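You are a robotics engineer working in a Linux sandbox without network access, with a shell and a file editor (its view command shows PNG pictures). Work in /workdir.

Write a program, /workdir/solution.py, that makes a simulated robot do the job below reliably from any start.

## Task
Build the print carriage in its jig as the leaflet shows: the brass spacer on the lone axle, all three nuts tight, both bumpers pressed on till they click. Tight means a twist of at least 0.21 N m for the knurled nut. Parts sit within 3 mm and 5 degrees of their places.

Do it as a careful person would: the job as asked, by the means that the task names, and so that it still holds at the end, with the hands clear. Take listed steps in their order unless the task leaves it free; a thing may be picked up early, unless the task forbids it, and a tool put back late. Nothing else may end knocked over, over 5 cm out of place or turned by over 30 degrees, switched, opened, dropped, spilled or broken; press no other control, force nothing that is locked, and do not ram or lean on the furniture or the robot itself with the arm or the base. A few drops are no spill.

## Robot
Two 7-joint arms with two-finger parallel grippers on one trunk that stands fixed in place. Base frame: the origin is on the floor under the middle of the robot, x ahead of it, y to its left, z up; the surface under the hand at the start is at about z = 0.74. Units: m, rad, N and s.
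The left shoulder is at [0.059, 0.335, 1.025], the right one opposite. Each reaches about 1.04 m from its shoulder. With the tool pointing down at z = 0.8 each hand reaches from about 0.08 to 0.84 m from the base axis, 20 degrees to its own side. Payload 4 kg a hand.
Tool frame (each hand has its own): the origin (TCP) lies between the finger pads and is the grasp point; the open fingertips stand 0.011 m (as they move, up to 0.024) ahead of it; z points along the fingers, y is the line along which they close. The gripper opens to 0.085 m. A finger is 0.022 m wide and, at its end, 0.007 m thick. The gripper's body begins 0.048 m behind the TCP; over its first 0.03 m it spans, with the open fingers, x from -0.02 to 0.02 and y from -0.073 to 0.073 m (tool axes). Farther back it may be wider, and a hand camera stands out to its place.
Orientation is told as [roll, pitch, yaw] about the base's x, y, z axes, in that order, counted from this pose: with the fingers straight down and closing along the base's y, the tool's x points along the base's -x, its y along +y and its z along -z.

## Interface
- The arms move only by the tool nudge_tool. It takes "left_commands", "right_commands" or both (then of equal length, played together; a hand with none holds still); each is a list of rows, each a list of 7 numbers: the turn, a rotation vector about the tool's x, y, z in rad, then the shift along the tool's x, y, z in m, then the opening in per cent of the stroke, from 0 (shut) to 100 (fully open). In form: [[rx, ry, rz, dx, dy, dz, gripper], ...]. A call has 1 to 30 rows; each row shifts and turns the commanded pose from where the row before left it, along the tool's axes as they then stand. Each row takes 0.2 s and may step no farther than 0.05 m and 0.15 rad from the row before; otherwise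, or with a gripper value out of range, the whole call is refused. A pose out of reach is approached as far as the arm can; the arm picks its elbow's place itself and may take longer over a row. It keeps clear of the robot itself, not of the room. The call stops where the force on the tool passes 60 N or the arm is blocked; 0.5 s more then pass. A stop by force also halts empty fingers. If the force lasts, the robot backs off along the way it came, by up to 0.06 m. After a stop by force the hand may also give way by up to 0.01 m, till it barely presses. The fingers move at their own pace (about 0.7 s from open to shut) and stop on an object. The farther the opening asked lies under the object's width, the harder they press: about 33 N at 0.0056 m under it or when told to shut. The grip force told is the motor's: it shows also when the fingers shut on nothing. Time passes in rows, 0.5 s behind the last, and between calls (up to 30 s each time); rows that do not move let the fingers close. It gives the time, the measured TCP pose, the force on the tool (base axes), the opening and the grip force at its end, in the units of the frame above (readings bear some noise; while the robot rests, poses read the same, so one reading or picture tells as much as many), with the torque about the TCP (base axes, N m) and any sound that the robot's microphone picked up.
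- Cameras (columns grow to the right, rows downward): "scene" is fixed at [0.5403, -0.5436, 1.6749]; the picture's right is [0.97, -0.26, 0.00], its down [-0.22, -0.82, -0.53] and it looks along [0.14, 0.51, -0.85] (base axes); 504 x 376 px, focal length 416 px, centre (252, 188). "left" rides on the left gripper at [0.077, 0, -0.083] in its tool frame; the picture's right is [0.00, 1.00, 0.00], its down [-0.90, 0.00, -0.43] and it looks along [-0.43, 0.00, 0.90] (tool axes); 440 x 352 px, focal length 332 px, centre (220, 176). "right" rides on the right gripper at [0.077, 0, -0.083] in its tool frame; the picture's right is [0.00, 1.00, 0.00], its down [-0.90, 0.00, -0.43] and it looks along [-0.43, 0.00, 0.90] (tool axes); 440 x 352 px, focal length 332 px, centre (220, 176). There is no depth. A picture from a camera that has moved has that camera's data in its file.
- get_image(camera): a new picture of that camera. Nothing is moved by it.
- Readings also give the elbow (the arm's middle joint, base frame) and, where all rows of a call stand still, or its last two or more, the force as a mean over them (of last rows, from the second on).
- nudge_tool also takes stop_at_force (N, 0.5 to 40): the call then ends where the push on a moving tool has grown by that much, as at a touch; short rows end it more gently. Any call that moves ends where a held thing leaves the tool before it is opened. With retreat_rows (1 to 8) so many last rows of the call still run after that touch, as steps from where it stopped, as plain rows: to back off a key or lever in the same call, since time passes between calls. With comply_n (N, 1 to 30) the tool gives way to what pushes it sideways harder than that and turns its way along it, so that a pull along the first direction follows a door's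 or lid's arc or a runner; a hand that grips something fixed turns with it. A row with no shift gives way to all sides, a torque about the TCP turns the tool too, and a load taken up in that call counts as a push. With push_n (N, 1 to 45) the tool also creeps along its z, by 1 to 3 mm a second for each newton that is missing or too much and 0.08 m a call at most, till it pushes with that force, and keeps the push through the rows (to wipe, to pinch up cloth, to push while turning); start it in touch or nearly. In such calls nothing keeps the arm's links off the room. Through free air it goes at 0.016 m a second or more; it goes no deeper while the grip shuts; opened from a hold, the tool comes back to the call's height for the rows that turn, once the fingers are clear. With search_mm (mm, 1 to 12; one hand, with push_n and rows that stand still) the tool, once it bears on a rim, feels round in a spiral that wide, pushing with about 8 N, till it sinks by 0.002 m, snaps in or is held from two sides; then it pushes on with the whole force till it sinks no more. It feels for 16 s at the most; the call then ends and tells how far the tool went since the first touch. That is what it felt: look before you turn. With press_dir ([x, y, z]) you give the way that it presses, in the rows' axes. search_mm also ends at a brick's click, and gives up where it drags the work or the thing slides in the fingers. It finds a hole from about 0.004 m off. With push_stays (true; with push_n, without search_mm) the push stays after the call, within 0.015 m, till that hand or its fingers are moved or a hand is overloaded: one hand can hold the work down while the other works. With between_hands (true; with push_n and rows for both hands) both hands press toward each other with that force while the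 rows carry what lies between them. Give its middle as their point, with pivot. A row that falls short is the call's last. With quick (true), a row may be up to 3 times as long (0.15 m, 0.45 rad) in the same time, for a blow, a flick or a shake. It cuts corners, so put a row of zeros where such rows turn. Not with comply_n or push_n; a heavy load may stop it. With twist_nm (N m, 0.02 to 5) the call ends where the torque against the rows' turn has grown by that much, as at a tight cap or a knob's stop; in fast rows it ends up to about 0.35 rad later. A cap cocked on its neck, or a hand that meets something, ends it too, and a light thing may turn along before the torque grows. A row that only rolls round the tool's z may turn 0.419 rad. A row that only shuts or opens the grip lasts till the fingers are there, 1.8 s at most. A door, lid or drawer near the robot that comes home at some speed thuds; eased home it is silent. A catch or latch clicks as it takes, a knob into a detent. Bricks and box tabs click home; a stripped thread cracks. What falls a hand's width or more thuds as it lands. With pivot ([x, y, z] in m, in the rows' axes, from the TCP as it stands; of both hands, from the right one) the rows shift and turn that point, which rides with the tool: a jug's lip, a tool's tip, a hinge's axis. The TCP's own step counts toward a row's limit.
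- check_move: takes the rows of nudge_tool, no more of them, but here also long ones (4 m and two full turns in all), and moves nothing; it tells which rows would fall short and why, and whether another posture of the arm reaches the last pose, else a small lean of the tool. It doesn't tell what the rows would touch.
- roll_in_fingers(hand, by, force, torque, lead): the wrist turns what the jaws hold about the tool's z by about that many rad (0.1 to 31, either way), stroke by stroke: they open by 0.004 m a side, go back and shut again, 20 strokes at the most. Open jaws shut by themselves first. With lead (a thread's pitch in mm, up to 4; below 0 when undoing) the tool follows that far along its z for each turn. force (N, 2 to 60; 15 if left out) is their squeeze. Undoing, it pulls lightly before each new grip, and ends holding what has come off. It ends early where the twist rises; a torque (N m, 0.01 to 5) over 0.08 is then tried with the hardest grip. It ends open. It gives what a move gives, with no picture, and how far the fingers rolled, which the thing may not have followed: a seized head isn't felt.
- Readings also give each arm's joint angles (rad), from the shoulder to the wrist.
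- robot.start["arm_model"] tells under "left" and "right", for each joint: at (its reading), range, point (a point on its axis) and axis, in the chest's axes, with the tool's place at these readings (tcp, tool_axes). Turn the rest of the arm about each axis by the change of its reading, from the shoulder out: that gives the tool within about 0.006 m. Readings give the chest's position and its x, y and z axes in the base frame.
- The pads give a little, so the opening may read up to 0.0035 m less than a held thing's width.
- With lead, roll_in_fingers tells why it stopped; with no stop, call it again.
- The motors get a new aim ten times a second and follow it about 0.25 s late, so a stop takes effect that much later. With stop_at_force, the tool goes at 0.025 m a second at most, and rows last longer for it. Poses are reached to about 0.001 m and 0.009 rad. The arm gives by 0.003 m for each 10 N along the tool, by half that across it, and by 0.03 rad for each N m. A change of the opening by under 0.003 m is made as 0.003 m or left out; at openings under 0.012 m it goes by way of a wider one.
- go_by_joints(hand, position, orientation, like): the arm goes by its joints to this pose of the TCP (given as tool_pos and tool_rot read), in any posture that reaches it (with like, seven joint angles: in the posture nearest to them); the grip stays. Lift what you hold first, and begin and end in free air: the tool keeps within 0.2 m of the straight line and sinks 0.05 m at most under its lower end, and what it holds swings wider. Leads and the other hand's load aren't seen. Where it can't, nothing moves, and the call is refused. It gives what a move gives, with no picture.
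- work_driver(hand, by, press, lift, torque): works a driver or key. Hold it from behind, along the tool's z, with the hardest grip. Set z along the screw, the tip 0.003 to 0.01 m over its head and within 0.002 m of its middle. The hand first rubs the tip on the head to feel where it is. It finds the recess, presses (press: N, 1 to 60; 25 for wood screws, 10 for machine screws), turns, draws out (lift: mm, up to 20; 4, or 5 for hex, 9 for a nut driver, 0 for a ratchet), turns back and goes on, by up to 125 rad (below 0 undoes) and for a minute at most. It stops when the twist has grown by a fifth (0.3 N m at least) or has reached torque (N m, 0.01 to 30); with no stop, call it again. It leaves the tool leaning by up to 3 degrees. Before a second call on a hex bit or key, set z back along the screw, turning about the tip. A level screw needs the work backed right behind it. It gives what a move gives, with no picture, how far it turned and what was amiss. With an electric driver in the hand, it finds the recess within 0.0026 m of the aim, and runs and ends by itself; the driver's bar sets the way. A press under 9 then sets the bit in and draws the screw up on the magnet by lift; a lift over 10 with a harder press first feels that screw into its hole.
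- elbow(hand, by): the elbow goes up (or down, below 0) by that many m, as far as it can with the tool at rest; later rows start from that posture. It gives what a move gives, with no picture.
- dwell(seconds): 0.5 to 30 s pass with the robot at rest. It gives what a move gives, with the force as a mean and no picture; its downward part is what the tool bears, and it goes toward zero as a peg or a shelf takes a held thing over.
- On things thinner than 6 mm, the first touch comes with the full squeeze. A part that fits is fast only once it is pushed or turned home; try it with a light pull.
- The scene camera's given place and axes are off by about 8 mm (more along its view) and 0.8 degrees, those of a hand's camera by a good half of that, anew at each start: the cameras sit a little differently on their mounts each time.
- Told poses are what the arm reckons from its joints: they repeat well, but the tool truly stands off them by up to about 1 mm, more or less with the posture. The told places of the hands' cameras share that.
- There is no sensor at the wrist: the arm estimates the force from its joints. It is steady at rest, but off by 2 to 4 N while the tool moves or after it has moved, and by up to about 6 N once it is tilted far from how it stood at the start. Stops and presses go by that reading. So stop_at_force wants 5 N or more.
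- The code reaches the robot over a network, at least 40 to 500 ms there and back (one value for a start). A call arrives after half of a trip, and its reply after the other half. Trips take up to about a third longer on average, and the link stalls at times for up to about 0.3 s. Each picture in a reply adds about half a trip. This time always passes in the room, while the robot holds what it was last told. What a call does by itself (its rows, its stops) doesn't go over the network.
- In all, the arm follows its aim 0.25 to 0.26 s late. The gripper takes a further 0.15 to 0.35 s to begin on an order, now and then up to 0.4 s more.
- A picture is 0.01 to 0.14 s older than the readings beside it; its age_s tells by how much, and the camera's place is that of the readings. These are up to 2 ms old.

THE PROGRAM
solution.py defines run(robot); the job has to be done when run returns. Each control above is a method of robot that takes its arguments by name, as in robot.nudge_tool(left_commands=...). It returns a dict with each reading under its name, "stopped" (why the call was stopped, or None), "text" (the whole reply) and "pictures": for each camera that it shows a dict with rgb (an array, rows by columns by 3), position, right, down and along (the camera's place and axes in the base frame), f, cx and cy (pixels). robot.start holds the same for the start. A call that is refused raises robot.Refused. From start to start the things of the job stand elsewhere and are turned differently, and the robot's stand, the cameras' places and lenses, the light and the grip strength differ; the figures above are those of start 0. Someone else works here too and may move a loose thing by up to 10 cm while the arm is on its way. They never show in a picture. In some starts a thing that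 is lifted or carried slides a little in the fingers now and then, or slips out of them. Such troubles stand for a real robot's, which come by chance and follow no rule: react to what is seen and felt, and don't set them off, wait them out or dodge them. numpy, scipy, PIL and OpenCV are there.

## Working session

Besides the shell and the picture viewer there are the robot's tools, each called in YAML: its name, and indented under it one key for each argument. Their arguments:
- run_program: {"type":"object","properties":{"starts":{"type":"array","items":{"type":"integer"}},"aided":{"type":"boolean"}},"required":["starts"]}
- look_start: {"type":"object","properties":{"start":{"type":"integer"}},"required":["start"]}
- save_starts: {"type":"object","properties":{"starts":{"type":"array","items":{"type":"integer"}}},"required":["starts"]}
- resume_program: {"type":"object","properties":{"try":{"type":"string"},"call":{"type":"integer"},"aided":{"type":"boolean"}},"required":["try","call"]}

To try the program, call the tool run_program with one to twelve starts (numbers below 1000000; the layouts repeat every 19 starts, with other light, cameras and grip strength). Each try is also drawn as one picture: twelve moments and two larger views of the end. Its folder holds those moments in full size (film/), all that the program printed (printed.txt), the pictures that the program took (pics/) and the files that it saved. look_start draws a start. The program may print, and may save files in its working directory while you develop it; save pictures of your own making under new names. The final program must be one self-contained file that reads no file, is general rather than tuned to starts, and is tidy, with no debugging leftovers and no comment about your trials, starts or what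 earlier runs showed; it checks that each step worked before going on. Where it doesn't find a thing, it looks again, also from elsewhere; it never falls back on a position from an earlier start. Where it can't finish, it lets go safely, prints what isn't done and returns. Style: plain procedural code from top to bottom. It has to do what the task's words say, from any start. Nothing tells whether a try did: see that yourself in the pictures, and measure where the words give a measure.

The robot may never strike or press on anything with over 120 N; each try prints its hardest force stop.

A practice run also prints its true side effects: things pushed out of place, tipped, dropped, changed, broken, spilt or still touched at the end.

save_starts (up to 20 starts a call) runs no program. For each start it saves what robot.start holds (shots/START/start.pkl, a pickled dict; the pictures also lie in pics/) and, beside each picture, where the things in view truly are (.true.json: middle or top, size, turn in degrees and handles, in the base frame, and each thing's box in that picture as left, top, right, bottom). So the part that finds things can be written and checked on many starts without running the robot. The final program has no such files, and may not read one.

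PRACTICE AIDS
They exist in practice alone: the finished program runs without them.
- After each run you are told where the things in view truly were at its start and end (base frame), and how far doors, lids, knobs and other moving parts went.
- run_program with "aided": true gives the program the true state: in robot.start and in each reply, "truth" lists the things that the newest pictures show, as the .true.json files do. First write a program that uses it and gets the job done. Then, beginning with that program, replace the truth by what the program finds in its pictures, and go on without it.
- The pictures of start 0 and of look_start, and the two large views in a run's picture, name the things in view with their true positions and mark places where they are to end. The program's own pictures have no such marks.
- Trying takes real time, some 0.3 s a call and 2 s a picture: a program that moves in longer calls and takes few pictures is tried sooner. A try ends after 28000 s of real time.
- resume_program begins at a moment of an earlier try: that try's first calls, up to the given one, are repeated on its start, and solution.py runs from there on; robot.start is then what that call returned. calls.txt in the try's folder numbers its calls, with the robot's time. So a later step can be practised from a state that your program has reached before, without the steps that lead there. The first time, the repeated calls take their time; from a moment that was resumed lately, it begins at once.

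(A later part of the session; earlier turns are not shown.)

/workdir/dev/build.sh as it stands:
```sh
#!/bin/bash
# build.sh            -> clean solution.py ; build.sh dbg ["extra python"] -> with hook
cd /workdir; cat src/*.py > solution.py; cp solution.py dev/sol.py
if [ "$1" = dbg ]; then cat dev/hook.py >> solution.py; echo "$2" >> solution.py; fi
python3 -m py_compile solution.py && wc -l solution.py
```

```bash
cd /workdir && cat src/e_plan.py; cat dev/hook.py
```

```text
# ---------------------------------------------------------------- planning

def make_grip(kind, lean, tips, turn, symmetry=1, span=None, slack=0.008, cost=0.0):
    """A hold with the fingertips round a point of a part's own frame, and opened by a slack before they shut.

    Its offset is that of the TCP from the part, in the hand's level axes."""
    span = span or WIDTH[kind]
    lead = tip_lead(span)
    offset = turned(tips, -turn) + [(0.015 - lead) * np.sin(lean), 0, 0.011 * abs(np.sin(lean)) + lead * np.cos(lean)]
    return SimpleNamespace(kind=kind, lean=lean, offset=offset, turn=turn, symmetry=symmetry,
                           span=span, slack=slack, cost=cost)


def fitting_grips(kind, lean):
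    """The holds in which a part can be fitted: the yoke by its stem, the brass spacer by its flats."""
    if kind == "yoke":
        return [make_grip(kind, lean, [0.004, 0, TIP_GAP[kind]], turn) for turn in (0, np.pi)]
    return [make_grip(kind, lean, [0, 0, TIP_GAP[kind]], np.pi / 6, 6 if kind == "brass spacer" else 24)]


def fallen_grips(part, lean):
    """The holds for a fallen part. The less sure ones cost more: off its middle, shallow, or with little slack."""
    kind, aslant = part.kind, np.sin(part.tilt)
    for slack, tight in ((0.008, 0.0), (0.004, 1.0)):
        if kind == "yoke":
            for x, y, turn in YOKE_HOLDS:
                tips = relative(part.waist + part.axes @ [x, y, 0], part.pose) - [0, 0, 0.003]
                for way in (turn, turn + np.pi):
                    yield make_grip(kind, lean, tips, way, slack=slack, cost=tight + 20 * np.hypot(x - 0.018, y))
            continue
        holds = [(0.0, 2, WIDTH[kind], tight) if aslant > 0.25 else
                 (np.pi / 6, 6 if kind == "brass spacer" else 24, WIDTH[kind], tight)]
        holds += [(np.pi / 2, 2, HEIGHT[kind], tight + 1.5)] * int(aslant > 0.95)
        waist = part.waist[2] - part.pose[2]
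        for (turn, symmetry, span, cost), shift, depth in product(holds, (0, 0.004, -0.004, 0.007, -0.007), (0.009, 0.004)):
            tips = turned([shift, 0, max(waist - depth, 0.002)], turn)
            yield make_grip(kind, lean, tips, turn, symmetry, span, slack, cost + 200 * (abs(shift) + 0.009 - depth))


def fetching_grips(part, lean):
    """The holds in which a part can be taken up."""
    if part.tilt is not None:
        return fallen_grips(part, lean)
    by_bar = [make_grip("yoke", lean, [0.034, y, TIP_GAP["yoke"]], turn)
              for y in (0.03, -0.03) for turn in (np.pi / 2, -np.pi / 2) if part.kind == "yoke"]
    return fitting_grips(part.kind, lean) + by_bar


def holding_pose(grip, pose):
    """The pose of the hand that holds a part at this pose."""
    yaw = pose[3] + grip.turn
    return np.r_[pose[:3] + turned(grip.offset, yaw), 0.0, -grip.lean, yaw]


def held_pose(grip, pose):
    """The pose of the part that a hand at this pose holds."""
    return np.r_[pose[:3] - turned(grip.offset, pose[5]), pose[5] - grip.turn]


def known_points(state, target=None):
    """Points on top of the jig and of all parts but the target."""
    parts = [placed(outline(part.kind)[:, :3], part.pose) for part in state.parts if part is not target]
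    return np.vstack([jig_points(state), *parts])


def obstacles(state, target=None):
    """Points on top of all that is in the way. What is not known is taken to rise steeply."""
    depth = MAP_CELL * ndimage.distance_transform_edt(~state.open_table)
    shell = (depth > MAP_CELL) & (depth < 0.12)
    unknown = state.ground[shell] + np.outer(2.5 * depth[shell], [0, 0, 1])
    return np.vstack([unknown, known_points(state, target), *state.bumps])


def crowding(pose, grip, points):
    """A cost for what comes near the opened fingers, their links, the camera or the wrist."""
    lead, lean = tip_lead(grip.span), abs(pose[4])
    lowest = pose[2] - lead * np.cos(lean) - 0.011 * np.sin(lean)
    near = (np.linalg.norm(points[:, :2] - pose[:2], axis=1) < 0.2 + 0.25 * lean) & (points[:, 2] > lowest - 0.001)
    points = (points[near] - pose[:3]) @ hand_axes(pose)
    points[:, 1] = abs(points[:, 1])
    boxes = [((-0.011, grip.span / 2, -0.02), (0.011, grip.span / 2 + grip.slack + 0.01, lead)),
             ((-0.02, 0, -0.09), (0.02, 0.073, -0.02)), ((0.02, 0, -0.115), (0.1, 0.025, -0.07)),
             ((-0.055, 0, -0.25 - 0.15 * lean), (0.085, 0.05, -0.09))]
    gaps = np.array([np.linalg.norm(points - np.clip(points, low, high), axis=1).min(initial=1) for low, high in boxes])
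    return np.sum(2 * np.maximum(1 - gaps / 0.02, 0) ** 2 + 10 * np.maximum(1 - gaps / 0.004, 0))


def best_pose(hand, grip, pose, lift, points=None):
    """The cost and pose of the best way to hold a part at this pose and lift it so far; infinite if there is none."""
    options = [(np.inf, None)]
    for turn in np.arange(grip.symmetry) * 2 * np.pi / grip.symmetry:
        option = holding_pose(grip, pose + [0, 0, 0, turn])
        if reaches(hand, raised(option, lift)):
            cost = 0.15 * abs(twist(hand, option) - 0.4) + 2 * max(-SIDE[hand] * heading(hand, option) - 0.5, 0)
            options.append((grip.cost + cost + (0 if points is None else crowding(option, grip, points)), option))
    return min(options, key=lambda option: option[0])


def seat_pose(state, hand, seat):
    return np.r_[placed(seat, state.plate[hand]), state.plate[hand][3]]


def seat_depth(kind, seat):
    """How far a part goes down over its peg or axle."""
    return (PEG_TOP if kind == "bumper" else AXLE_TOP) - seat[2]


def ways_to_fit(state, kind, seat):
    """The ways to reach a seat: cost, hand, grip and the part's pose there. A nut is best turned upright."""
    for hand in SIDE:
        for lean in (0.0, 0.02, 0.04, 0.06, 0.08, 0.1):
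            for grip in fitting_grips(kind, lean):
                cost, pose = best_pose(hand, grip, seat_pose(state, hand, seat), seat_depth(kind, seat) + 0.004)
                if cost < np.inf:
                    yield cost + lean * (200 if kind == "nut" else 20), hand, grip, held_pose(grip, pose)


def way_to_fetch(part, points):
    """The best hand and grip for taking a part up, with its cost."""
    best = (np.inf, None, None)
    for lean in sorted(np.arange(-15, 16, 1 if part.tilt is None else 5) * 0.04, key=abs):
        for hand, grip in product(SIDE, fetching_grips(part, lean)):
            if grip.cost + 4 * abs(lean) < best[0]:
                cost, _ = best_pose(hand, grip, part.pose, 0.03, points)
                best = min(best, (cost + 4 * abs(lean), hand, grip), key=lambda way: way[0])
    return best


def plan_move(state, kind, seats):
    """The next move: a part goes to a seat, or first to a place where the hand that will fit it can take it."""
    parts, ways = parts_of(state, kind), [list(ways_to_fit(state, kind, seat)) for seat in seats]
    plans = []
    for part in parts:
        points = obstacles(state, part)
        fetch_cost, fetcher, fetch_grip = way_to_fetch(part, points)
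        plans.append([])
        for seat, fits in zip(seats, ways):
            fit_cost, fitter, *_ = min(fits, key=lambda way: way[0], default=(np.inf, None))
            plan = SimpleNamespace(cost=fetch_cost + fit_cost + 3, part=part, hand=fetcher, grip=fetch_grip,
                                   seat=None, fitter=fitter)
            for cost, hand, grip, goal in fits:
                if cost < plan.cost:
                    cost += best_pose(hand, grip, part.pose, 0.03, points)[0]
                if cost < plan.cost:
                    plan = SimpleNamespace(cost=cost, part=part, hand=hand, grip=grip, seat=seat, goal=goal)
            plans[-1].append(plan)
    pairs = zip(*linear_sum_assignment([[min(plan.cost, 1000) for plan in row] for row in plans]))
    plan = min((plans[row][column] for row, column in pairs), key=lambda plan: plan.cost)
    if plan.cost == np.inf:
        state.parts = [part for part in state.parts if part.kind != kind]
        raise RuntimeError(f"no {kind} can be brought to its seat from where it was seen")
    return plan


def free_spots(state, hand, points, room):
    """Places for the TCP over the table with so much room round them, the nearest first."""
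    spots = grid([state.jig[0] - 0.04, 0, TABLE + state.held.offset[2]], 0.5, 0.01).reshape(-1, 3)
    spots = spots[abs(spots[:, 0] - state.jig[0] + 0.04) < 0.15]
    spots = spots[cKDTree(np.vstack([points, *state.failures])[:, :2]).query(spots[:, :2])[0] > room]
    return spots[np.argsort(np.linalg.norm(spots - state.aim[hand][:3], axis=1))]


def resting_pose(state, hand, fitter):
    """The hand's pose for setting its part down on the nearest free spot that the fitter reaches with ease."""
    grip, points = state.held, obstacles(state)
    tree, edge = cKDTree(points[:, :2]), outline(grip.kind)[:, :3]
    for room in (0.035, 0.022, 0.01):
        for spot in free_spots(state, hand, points, room + 0.01):
            pose = hand_at(hand, spot, np.clip(twist(hand, state.aim[hand]), 0.25, 5.1), grip.lean)
            if (0.32 < np.linalg.norm((spot - SHOULDER[fitter])[:2]) < 0.67
                    and SIDE[fitter] * heading(fitter, spot) > -0.85 and reaches(hand, raised(pose, 0.04))
                    and tree.query(placed(edge, held_pose(grip, pose))[:, :2])[0].min() > room
                    and crowding(pose, grip, points) < 1):
                return pose
    raise RuntimeError(f"there is no room to set the {grip.kind} down")


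def tipping_pose(state, hand):
    """The hand's pose for setting its part down where the hand has room to lean far to both sides."""
    points = obstacles(state)
    for room, limit in ((0.06, 1), (0.04, 3)):
        for spot in free_spots(state, hand, points, room)[::3]:
            for turn in (1.6, 2.0, 1.2):
                poses = [hand_at(hand, spot, turn, lean) for lean in (0.0, *TIPPING)]
                if (SIDE[hand] * spot[1] > 0.1 and all(reaches(hand, raised(pose, 0.05)) for pose in poses)
                        and all(crowding(pose, state.held, points) < limit for pose in poses)):
                    return poses[0]
    raise RuntimeError(f"there is no room to turn the {state.held.kind} over")


def quarter_turn(kind, upright, leans, heights):
    """The hand's poses before and after a quarter turn of a part, about where it would stand upright.

    The part's waist lies at these heights then, and as deep in the fingers as the table allows."""
    sin, cos = np.sin(leans), np.cos(leans)
    x, z = np.linalg.solve(np.c_[sin, cos], 0.011 * abs(sin) + tip_lead(WIDTH[kind]) * cos - heights + [0.0015, 0])
    waists = [np.r_[upright[:2], TABLE + height, 0, -lean, upright[5]] for lean, height in zip(leans, heights)]
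    return [waist - np.r_[hand_axes(waist) @ [x, 0, z], 0, 0, 0] for waist in waists]


# ================================================================ development hook
import builtins as _b, time as _t, pickle as _p, traceback as _tb
_LOG = open("log.txt", "w"); _S = {}
np.set_printoptions(suppress=True, linewidth=200, legacy="1.25")
def _log(*a):
    _b.print(f"{_S.get('clock', 0):6.1f} #{_S.get('n', 0):<3d}", *a, file=_LOG); _LOG.flush()
def print(*a):
    _log("PRINT", *a); _S["p"] = _S.get("p", 0) + 1
    if _S["p"] < 16 or not str(a[0]).startswith("Trying"): _b.print(f"{_S.get('clock', 0):.0f}", *[str(x).replace("Trying again: ", "")[:110] for x in a])
class _Robot:
    def __init__(self, robot): self._r = robot; self.start = robot.start; self.Refused = robot.Refused
    def __getattr__(self, name):
        def call(**k):
            try: r = getattr(self._r, name)(**k)
            except self.Refused as e:
                _log("REFUSED", name, e); raise
            _S["n"] = _S.get("n", 0) + 1
            if name == "get_image":
                _S["truth"] = r.get("truth"); _S["pic"] = r["pictures"][k["camera"]]; return r
            _S["clock"] = r.get("clock", 0)
            h = k.get("hand") or ("left" if "left_commands" in k else "right")
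            opts = {a: b for a, b in k.items() if a in ("stop_at_force", "push_n", "by", "torque")}
            extra = [l for l in r["text"].splitlines() if any(w in l for w in ("heard", "stopped", "went", "rolled", "strokes"))]
            _log("  .", name[:5], h[0], len(k.get(h + "_commands", [])), opts or "", r[h + "_tool_pos"], r[h + "_tool_rot"], "F", r[h + "_wrist_force"], "w", r[h + "_width"], *([r[h + "_elbow"], r[h + "_moment"]] if name[:4] == "roll" else []), *[l[:150] for l in extra])
            return r
        return call
def _short(x):
    if isinstance(x, np.ndarray): return str(np.round(x, 4).tolist()) if x.size < 8 else "arr"
    if isinstance(x, SimpleNamespace): return "" if hasattr(x, "robot") or hasattr(x, "rgb") else "{" + " ".join(f"{k}={_short(v)}" for k, v in vars(x).items()) + "}"
    if isinstance(x, (list, tuple)): return "(" + ",".join(map(_short, x[:14])) + ")"
    return f"{x:.4g}" if isinstance(x, float) else str(x)
def _wrap(name, args=True):
    f = globals()[name]
    def g(*a, **k):
        t = _t.process_time(); r = f(*a, **k)
        if _tb.extract_stack(limit=2)[0].name in ("spot_parts", "plan_move"): return r
        _log(name.upper(), *([_short(x) for x in a] if args else []), "->", _short(r), f"[{_t.process_time() - t:.1f}s]"); return r
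    globals()[name] = g
for _n in ("find_plate", "plan_move", "seen_seated", "resting_pose", "tipping_pose", "bring_over", "search", "strays", "examine", "rescue", "way_to_fetch"): _wrap(_n)
for _n in ("calibrate", "confirm"): _wrap(_n, False)
_locate = locate
def locate(view, kind, guess, within, *a):
    pose, trust = _locate(view, kind, guess, within, *a)
    if _tb.extract_stack(limit=2)[0].name not in ("spot_parts", "calibrate", "<listcomp>", "spot_plate"):
        _log("locate", kind, "d(mm)", np.round((pose - guess) * 1000, 1).tolist(), f"{trust:.2f}")
    return pose, trust
_with_evidence = with_evidence
def with_evidence(state, view, kind):
    _S.setdefault("raw", []).append(view); _S["raw"] = _S["raw"][-3:]; _S["known"] = (state.jig, list(state.parts), list(state.fitted)); _S["state"] = state
    return _with_evidence(state, view, kind)
def _pack(vs): return dict(rgb=[v.rgb.astype(np.float16) for v in vs], views=[{k: x for k, x in vars(v).items() if k not in ("rgb", "layers")} for v in vs], known=_S["known"], truth=_S["truth"], n=_S["n"], open_table=_S["state"].open_table.copy(), origin=_S["state"].ground[0, 0].copy(), bumps=list(_S["state"].bumps), lost=_S.get("lost"))
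_fit_fallen = fit_fallen
def fit_fallen(views, jig, kind, guess):
    r = _fit_fallen(views, jig, kind, guess); _S["f"] = _S.get("f", 0) + 1
    if _S["f"] < 40: _p.dump(dict(**_pack(_S["raw"]), kind=kind, guess=guess, fit=r), open(f"fallen_{_S['f']}.pkl", "wb"))
    _log("  fit", _S["f"], np.round(r[0], 4), f"tilt {np.degrees(np.arccos(r[1][2, 2].clip(-1, 1))):.0f} trust {r[2]:.2f}", [(t["name"][:12], t["centre"], t["yaw"], t["tilt"]) for t in _S["truth"] or [] if np.linalg.norm((np.array(t["centre"]) - r[0])[:2]) < 0.025])
    return r
_strays = strays
def strays(state, view, kind):
    r = _strays(state, view, kind); _S["s"] = _S.get("s", 0) + 1
    if _S["s"] < 60: _p.dump(dict(**_pack([view]), kind=kind, found=r), open(f"stray_{_S['s']}.pkl", "wb"))
    return r
_do_step = do_step
def do_step(state, kind, seats):
    _log("STEP", kind, [(p.kind[:3], *np.round(p.pose[:2], 3).tolist()) for p in state.parts])
    _p.dump({k: v for k, v in vars(state).items() if k not in ("robot", "ground", "reply")}, open(f"state_{kind.replace(' ', '_')}.pkl", "wb"))
    if kind == _STOP: return seats
    return _do_step(state, kind, seats)
_run = run
def run(robot):
    try: _run(_Robot(robot))
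    except Exception:
        _log(_tb.format_exc()); raise
_STOP = None
```

```bash
cd /workdir && cat src/f_job.py
```

```text
# ---------------------------------------------------------------- taking up and setting down

def give_up_on(state, part, reason):
    """Strike off a part that is not as it was seen, so that it is looked for anew."""
    state.parts = [other for other in state.parts if other is not part]
    state.missed = part.pose[:3]
    state.failures.append(state.missed)
    raise RuntimeError(f"the {part.kind} {reason}")


def confirm(state, hand, part, pose):
    """Look at a part from behind its holding pose. Returns it as seen now, if it is still there."""
    travel(state, hand, within_reach(hand, pose - np.r_[0.08 * hand_axes(pose)[:, 2], 0, 0, 0]))
    state.parts = [other for other in state.parts if other is not part]
    for seen in take_note(state, look(state, hand), part):
        if seen.kind == part.kind and np.linalg.norm((seen.pose - part.pose)[:2]) < 0.02:
            return seen
    give_up_on(state, part, "is no longer where it was seen")


def grasp(state, hand, part, grip, pose):
    """Lower the open fingers round a part, and shut them on it."""
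    if lower(state, hand, pose[2], 0.004) and measured(state, hand)[2] > pose[2] + (0.003 if part.tilt is None else 0.005):
        tips = [(0, side * (width(state, hand) / 2 + 0.004), tip_lead(grip.span)) for side in (1, -1)]
        state.bumps.append(measured(state, hand)[:3] + tips @ hand_axes(pose).T)
        give_up_on(state, part, "is not clear for the fingers")
    set_opening(state, hand, 0.0)
    if not -0.004 < width(state, hand) - grip.span < (0.0015 if part.tilt is None else 0.007):
        give_up_on(state, part, "is not squarely in the fingers")
    offset = turned(measured(state, hand)[:3] - part.pose[:3], -pose[5])
    state.held = SimpleNamespace(**{**vars(grip), "offset": np.array([offset[0], grip.offset[1], offset[2]])})
    state.parts = [other for other in state.parts if other is not part]
    state.bumps = []


def pick_up(state, hand, part, grip):
    kind = part.kind
    set_opening(state, hand, STROKE)
    part = confirm(state, hand, part, best_pose(hand, grip, part.pose, 0.03, obstacles(state, part))[1])
    _, pose = best_pose(hand, grip, part.pose, 0.03, obstacles(state, part))
    if pose is None:
        raise RuntimeError(f"the {kind} has to be taken another way")
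    hover = raised(pose, 0.027 - TIP_GAP[kind])
    state.opening[hand] = grip.span + (0.02 if kind == "brass spacer" else 0.016)
    if abs(wrapped(hover[5] - state.aim[hand][5])) < 0.6:
        move(state, hand, hover, step=0.02)
    else:
        travel(state, hand, hover)
    seen, trust = locate(look(state, hand), kind, part.pose, 0.005)
    if trust < 0.5 or np.linalg.norm((seen - part.pose)[:2]) > 0.004:
        give_up_on(state, part, "is not between the fingers")
    move(state, hand, hover + np.r_[(seen - part.pose)[:2], 0, 0, 0, 0])
    part.pose = seen
    grasp(state, hand, part, grip, pose)


def ease_fingers(state, hand, by):
    """Open the fingers a little. If their part is gone already, note where it was missed."""
    if state.held and not still_held(state, hand):
        state.missed = state.aim[hand][:3]
    state.held = None
    set_opening(state, hand, max(width(state, hand) + by, state.opening[hand]))


def let_go(state, hand):
    ease_fingers(state, hand, 0.012)
    rise(state, hand)


def put_on_table(state, hand, pose):
    """Carry the held part until it stands on the table with the hand at this pose."""
    travel(state, hand, raised(pose, 0.015))
    lower(state, hand, pose[2] - 0.006)
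    state.parts.append(standing_part(state.held.kind, held_pose(state.held, pose), 0.5))


def set_down(state, hand, fitter):
    put_on_table(state, hand, resting_pose(state, hand, fitter))
    let_go(state, hand)


def stand_back(state, *hands):
    """Set down what is held, and park the arms."""
    for hand in hands:
        if not np.array_equal(state.aim[hand], park_pose(hand)):
            if still_held(state, hand):
                rise(state, hand)
                set_down(state, hand, hand)
            else:
                let_go(state, hand)
            park(state, hand)


# ---------------------------------------------------------------- getting a lost part back

def search_poses(state):
    """Hands and poses to look from: where a part was missed, round the jig, and then ever new places."""
    hands = sorted(SIDE, key=lambda hand: 0 if state.missed is None else np.linalg.norm(state.missed - SHOULDER[hand]))
    if state.missed is not None:
        close, high = [hand_at(hands[0], np.r_[state.missed[:2], TABLE + z], 0.3, 0.1) for z in (0.15, 0.25)]
        yield hands[0], close
        yield hands[0], drawn_back(state, hands[0], high)
    for hand in hands * 3:
        for pose in calibration_poses(state, hand)[::3] + survey_poses(state, hand, 1.0):
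            yield hand, pose


def examine(state, hand, kind, guess):
    """The fallen part near a guess, as three views from round it show it; None if they show none that rests on something.

    Its pose is under its waist, and the yaw of a tilted round part is the way that its top points."""
    points, corners, grip = obstacles(state), np.vstack(solid(kind)), fitting_grips(kind, 0.0)[0]
    radius = np.ptp(corners) / 2
    poses = [within_reach(hand, hand_at(hand, raised(guess, 0.075 + radius), turn)) for turn in (0.3, 1.9, 3.5, 1.1, 5.0, 2.7)]
    poses = sorted(poses, key=lambda pose: round(crowding(pose, grip, points)))[:3]
    if crowding(poses[-1], grip, points) > 8:
        return None
    views = [with_evidence(state, make_view(picture, state.colour[hand], state.mount[hand]), kind)
             for picture in pictures_from(state, hand, sorted(poses, key=lambda pose: twist(hand, pose)))]
    middle, axes, trust = fit_fallen(views, state.jig, kind, guess)
    lowest, known = middle[2] + min(corners @ axes[2]), known_points(state)
    support = known[np.linalg.norm((known - middle)[:, :2], axis=1) < radius + 0.005, 2].max(initial=TABLE)
    if trust < 0.19 or lowest > support + 0.008 or not over_table(state, middle):
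        return None
    waist, tilt = middle + (WAIST[kind] - HEIGHT[kind] / 2) * axes[:, 2], np.arccos(axes[2, 2].clip(-1, 1))
    x, y, _ = axes[:, 2 if np.sin(tilt) > 0.25 and kind != "yoke" else 0]
    pose = np.r_[waist[:2], max(lowest, TABLE), np.arctan2(y, x)]
    return SimpleNamespace(kind=kind, pose=pose, trust=trust, tilt=tilt, waist=waist, axes=axes)


def turns_to_stand(part):
    """The turns, of a quarter at the most, that stand a part up which would not fall upright by itself."""
    if part.tilt > 2.7 and part.kind in ONE_WAY_UP:
        return [np.pi / 2, np.pi / 2]
    if (0.5 if part.kind == "nut" else 1.15) < part.tilt < 2.0:
        return [min(part.tilt, np.pi / 2)]
    return []


def turn_upright(state, hand, turns, leans):
    """Set the held part down, and stand it up by these turns, each in a new hold of the leaning hand."""
    grip, upright = state.held, tipping_pose(state, hand)
    put_on_table(state, hand, upright)
    upright[:2] = held_pose(grip, upright)[:2]
    heights = np.array([HEIGHT[grip.kind] - WAIST[grip.kind], WIDTH[grip.kind] / 2, WAIST[grip.kind]])[-1 - len(turns):]
    for count, turn in enumerate(turns):
        before, after = quarter_turn(grip.kind, upright, leans * turn / (np.pi / 2), heights[count:count + 2])
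        ease_fingers(state, hand, 0.006)
        move(state, hand, raised(state.aim[hand], 0.008), raised(before, 0.008), step=0.005)
        lower(state, hand, before[2])
        set_opening(state, hand, 0.0)
        state.held = grip
        move(state, hand, raised(before, 0.025), raised(after, 0.025), raised(after, 0.008), step=0.01)
        lower(state, hand, after[2] - 0.004)
    ease_fingers(state, hand, 0.008)
    move(state, hand, raised(state.aim[hand], 0.05), raised(upright, 0.07), step=0.015)


def rescue(state, part):
    """Take up a fallen part, and put it on the open table: upright, where the hold allows."""
    state.open_table |= part_distance(part, state.ground) < 0.012
    points = obstacles(state)
    _, hand, grip = way_to_fetch(part, points)
    if hand is None:
        raise RuntimeError(f"the fallen {part.kind} is out of reach")
    stand_back(state, *[other for other in SIDE if other != hand])
    _, pose = best_pose(hand, grip, part.pose, 0.03, points)
    state.opening[hand] = grip.span + 2 * grip.slack
    travel(state, hand, raised(pose, 0.035))
    grasp(state, hand, part, grip, pose)
    rise(state, hand)
    state.examined = []
    turns = turns_to_stand(part)
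    if turns and grip.lean == 0 and grip.span == WIDTH[part.kind]:
        top_ahead = len(turns) == 1 and np.cos(part.pose[3] - pose[5]) > 0
        turn_upright(state, hand, turns, TIPPING[::-1] if top_ahead else TIPPING)
    else:
        set_down(state, hand, hand)


def search(state, kind, count):
    """Look from place after place until so many parts of this kind stand ready, or a fallen one is put right."""
    for hand, pose in search_poses(state):
        if len(parts_of(state, kind)) >= count:
            break
        stand_back(state, *[other for other in SIDE if other != hand])
        state.opening[hand] = STROKE
        travel(state, hand, within_reach(hand, pose))
        view = look(state, hand)
        take_note(state, view)
        state.parts = [part for part in state.parts if part.kind != kind or part.trust >= 0.5]
        for guess in strays(state, view, kind):
            tries = sum(np.linalg.norm((guess - old)[:2]) < 0.015 for old in state.examined)
            if len(parts_of(state, kind)) < count and tries < 2:
                state.examined.append(guess)
                part = examine(state, hand, kind, guess)
                if part:
                    state.missed = part.pose[:3]
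                    rescue(state, part)
                    break
    state.missed = None
    stand_back(state, *SIDE)


# ---------------------------------------------------------------- fitting

def press(state, hand, push, rows, **options):
    """Press straight down with a force."""
    down = -hand_axes(state.aim[hand])[2]
    nudge(state, hand, [STILL] * rows, push_n=push, press_dir=down.tolist(), **options)


def bring_over(state, hand, pose, depth):
    """Carry the held part to just over its peg or axle, and take up the arm's slack."""
    travel(state, hand, within_reach(hand, raised(pose, depth + 0.012)))
    near = raised(pose, depth + 0.004)
    move(state, hand, near, step=0.003)
    state.aim[hand][[0, 1, 5]] = measured(state, hand)[[0, 1, 5]]
    move(state, hand, near)


def slide_on(state, hand, height, slack):
    """Lower the held part until it rests with the hand near this height. Where it is caught, feel for the hole."""
    for _ in range(8):
        before = measured(state, hand)[2]
        lower(state, hand, height - 0.006)
        if not still_held(state, hand):
            break
        resting = measured(state, hand)[2] > before - 0.002
        if measured(state, hand)[2] < height + (slack if resting else 0.0025):
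            return
        if resting:
            press(state, hand, 12, 2, search_mm=4)
    raise RuntimeError(f"the {state.held.kind} does not go down onto its seat")


def press_home(state, hand, pose):
    """Press a bumper home with the shut fingertips, which cannot pull it off again as a grip can."""
    top = raised(pose, HEIGHT["bumper"] - TIP_GAP["bumper"])
    ease_fingers(state, hand, 0.012)
    for push in (32, 45, 45):
        follow(state, hand, [raised(state.aim[hand], top[2] + 0.012 - state.aim[hand][2])], 0.008)
        state.aim[hand] = measured(state, hand)
        set_opening(state, hand, 0.0)
        move(state, hand, raised(top, 0.01))
        lower(state, hand, top[2] - 0.004)
        press(state, hand, push, 12)
        if state.clicked:
            return
    raise RuntimeError("the bumper does not click")


def turn_nut(state, hand, top, rolled, way):
    """Turn a nut one stroke down its thread, or up, with the wrist well inside its range. Returns why it stopped."""
    now, middle = SIDE[hand] * (np.array([twist(hand, state.aim[hand]), NUT_TWIST]) - twist(hand, top))
    pose = raised(top, -np.clip(PITCH * rolled / (2 * np.pi), 0, NUT_TRAVEL))
    set_opening(state, hand, WIDTH["nut"] + 0.012)
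    move(state, hand, *[spun(pose, angle) for angle in np.linspace(now, middle + way * NUT_STROKE / 2, 6)[1:]])
    state.reply = state.robot.roll_in_fingers(hand=hand, by=way * NUT_STROKE, lead=way * 1000 * PITCH, torque=NUT_TORQUE)
    state.aim[hand], state.opening[hand] = measured(state, hand), width(state, hand)
    return state.reply["stopped"] or ""


def screw_down(state, hand):
    """Turn the held nut down its thread until it is tight. One that jams or never gets tight is undone again."""
    grip, top, rolled = state.held, state.aim[hand], 0.0
    state.held = None
    for _ in range(18):
        reason = turn_nut(state, hand, top, rolled, 1)
        rolled += state.reply["fingers rolled"]
        if "shut on nothing" in reason:
            raise RuntimeError("the nut has come off its axle")
        if "rose to the torque" in reason or "too hard" in reason:
            if rolled > 0.7 * 2 * np.pi * NUT_TRAVEL / PITCH:
                return
            break
    for left in np.arange(rolled, -2 * NUT_STROKE, -NUT_STROKE):
        if turn_nut(state, hand, top, left, -1):
            break
    set_opening(state, hand, 0.0)
    state.held = grip
    raise RuntimeError("the nut does not run down its thread")


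def seen_seated(state, hand, kind, seat):
    """Whether a picture shows a part of this kind on the seat."""
    pose = seat_pose(state, hand, seat)
    colour, inner, outer = COLOUR_RING[kind]
    state.opening[hand] = STROKE
    for turn in (0.4, 1.2):
        travel(state, hand, within_reach(hand, hand_at(hand, raised(pose[:3], 0.08), turn)))
        view = look(state, hand)
        seen, trust = locate(view, kind, pose, 0.004)
        share = colour_share(view, pose, HEIGHT[kind], (inner + outer) / 2000, colour)
        if (share > 0.4 and trust > 0.3 or trust > 0.7) and np.linalg.norm((seen - pose)[:2]) < 0.003:
            return True
    return False


def take_nut_again(state, hand, grip, seat, goal):
    """Take hold of a nut that has slipped onto the top of its thread."""
    let_go(state, hand)
    if not seen_seated(state, hand, "nut", raised(np.array(seat), NUT_TRAVEL)):
        raise RuntimeError("the nut has slipped out and is not on its axle")
    nut = standing_part("nut", raised(goal, NUT_TRAVEL), 1.0)
    state.opening[hand] = grip.span + 2 * grip.slack
    travel(state, hand, within_reach(hand, raised(holding_pose(grip, nut.pose), 0.02)))
    grasp(state, hand, nut, grip, holding_pose(grip, nut.pose))


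def fit(state, hand, seat, goal):
    """Fit the held part. One that slips out over its axle may still come to sit right."""
    grip, kind, pose = state.held, state.held.kind, holding_pose(state.held, goal)
    try:
        bring_over(state, hand, pose, seat_depth(kind, seat))
        state.clicked = False
        slide_on(state, hand, pose[2] + (NUT_TRAVEL if kind == "nut" else 0.0), 0.007 if kind == "bumper" else 0.01)
    except RuntimeError:
        if still_held(state, hand) or kind == "bumper" or np.linalg.norm((state.aim[hand] - pose)[:2]) > 0.02:
            raise
        if kind == "nut":
            take_nut_again(state, hand, grip, seat, goal)
    state.missed = goal[:3]
    if kind == "bumper":
        press_home(state, hand, pose)
    if kind == "nut":
        screw_down(state, hand)
    let_go(state, hand)
    if not seen_seated(state, hand, kind, seat):
        raise RuntimeError(f"the {kind} is not seen on its seat")
    state.missed = None
    state.fitted.append(standing_part(kind, goal, 1.0))


# ---------------------------------------------------------------- the job

def do_step(state, kind, seats):
    """Fit a part of this kind to each of the seats. Returns the seats that stay empty."""
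    seats = list(seats)
    for _ in range(8 * len(seats) + 6):
        try:
            stand_back(state, *SIDE)
            if seats and (state.missed is not None or not parts_of(state, kind)):
                search(state, kind, len(seats))
            if not seats or not parts_of(state, kind):
                break
            plan = plan_move(state, kind, seats)
            pick_up(state, plan.hand, plan.part, plan.grip)
            if plan.seat is None:
                set_down(state, plan.hand, plan.fitter)
            else:
                fit(state, plan.hand, plan.seat, plan.goal)
                seats.remove(plan.seat)
            park(state, plan.hand)
        except (RuntimeError, state.robot.Refused) as trouble:
            print(f"Trying again: {trouble}.")
    return seats


def inspect(state):
    """Whether a last picture from above shows all three nuts on the carriage."""
    travel(state, "right", within_reach("right", hand_at("right", placed([-0.02, 0, 0.19], state.jig), 0.3)))
    view = look(state, "right")
    return all(locate(view, "nut", part.pose, 0.004)[1] > 0.4 for part in state.fitted if part.kind == "nut")


def run(robot):
    state = SimpleNamespace(robot=robot, reply=robot.start, aim={}, opening=dict.fromkeys(SIDE, STROKE), held=None,
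                            clicked=False, colour={}, mount={}, plate={}, parts=[], fitted=[], missed=None, examined=[],
                            bumps=[], failures=[], dice=np.random.default_rng(0))
    steps = list(STEPS)
    try:
        for hand in SIDE:
            settle(state, hand)
        state.jig = find_plate(state)
        state.ground = grid([*state.jig[:2], TABLE], 0.7, MAP_CELL)
        state.open_table = np.zeros(state.ground.shape[:2], bool)
        for hand in SIDE:
            get_bearings(state, hand)
        while steps and not do_step(state, *steps[0]):
            steps.pop(0)
        stand_back(state, *SIDE)
        if not inspect(state):
            steps = steps or STEPS[-1:]
    except (RuntimeError, robot.Refused) as trouble:
        print(f"Giving up: {trouble}.")
    if steps:
        print("Not done:", ", ".join(kind + "s" * (len(seats) > 1) for kind, seats in steps))
    else:
        print("The carriage is built.")
```

```bash
cd /workdir && dev/build.sh dbg "" && cp -r src src_v4
```

```text
1616 solution.py
```

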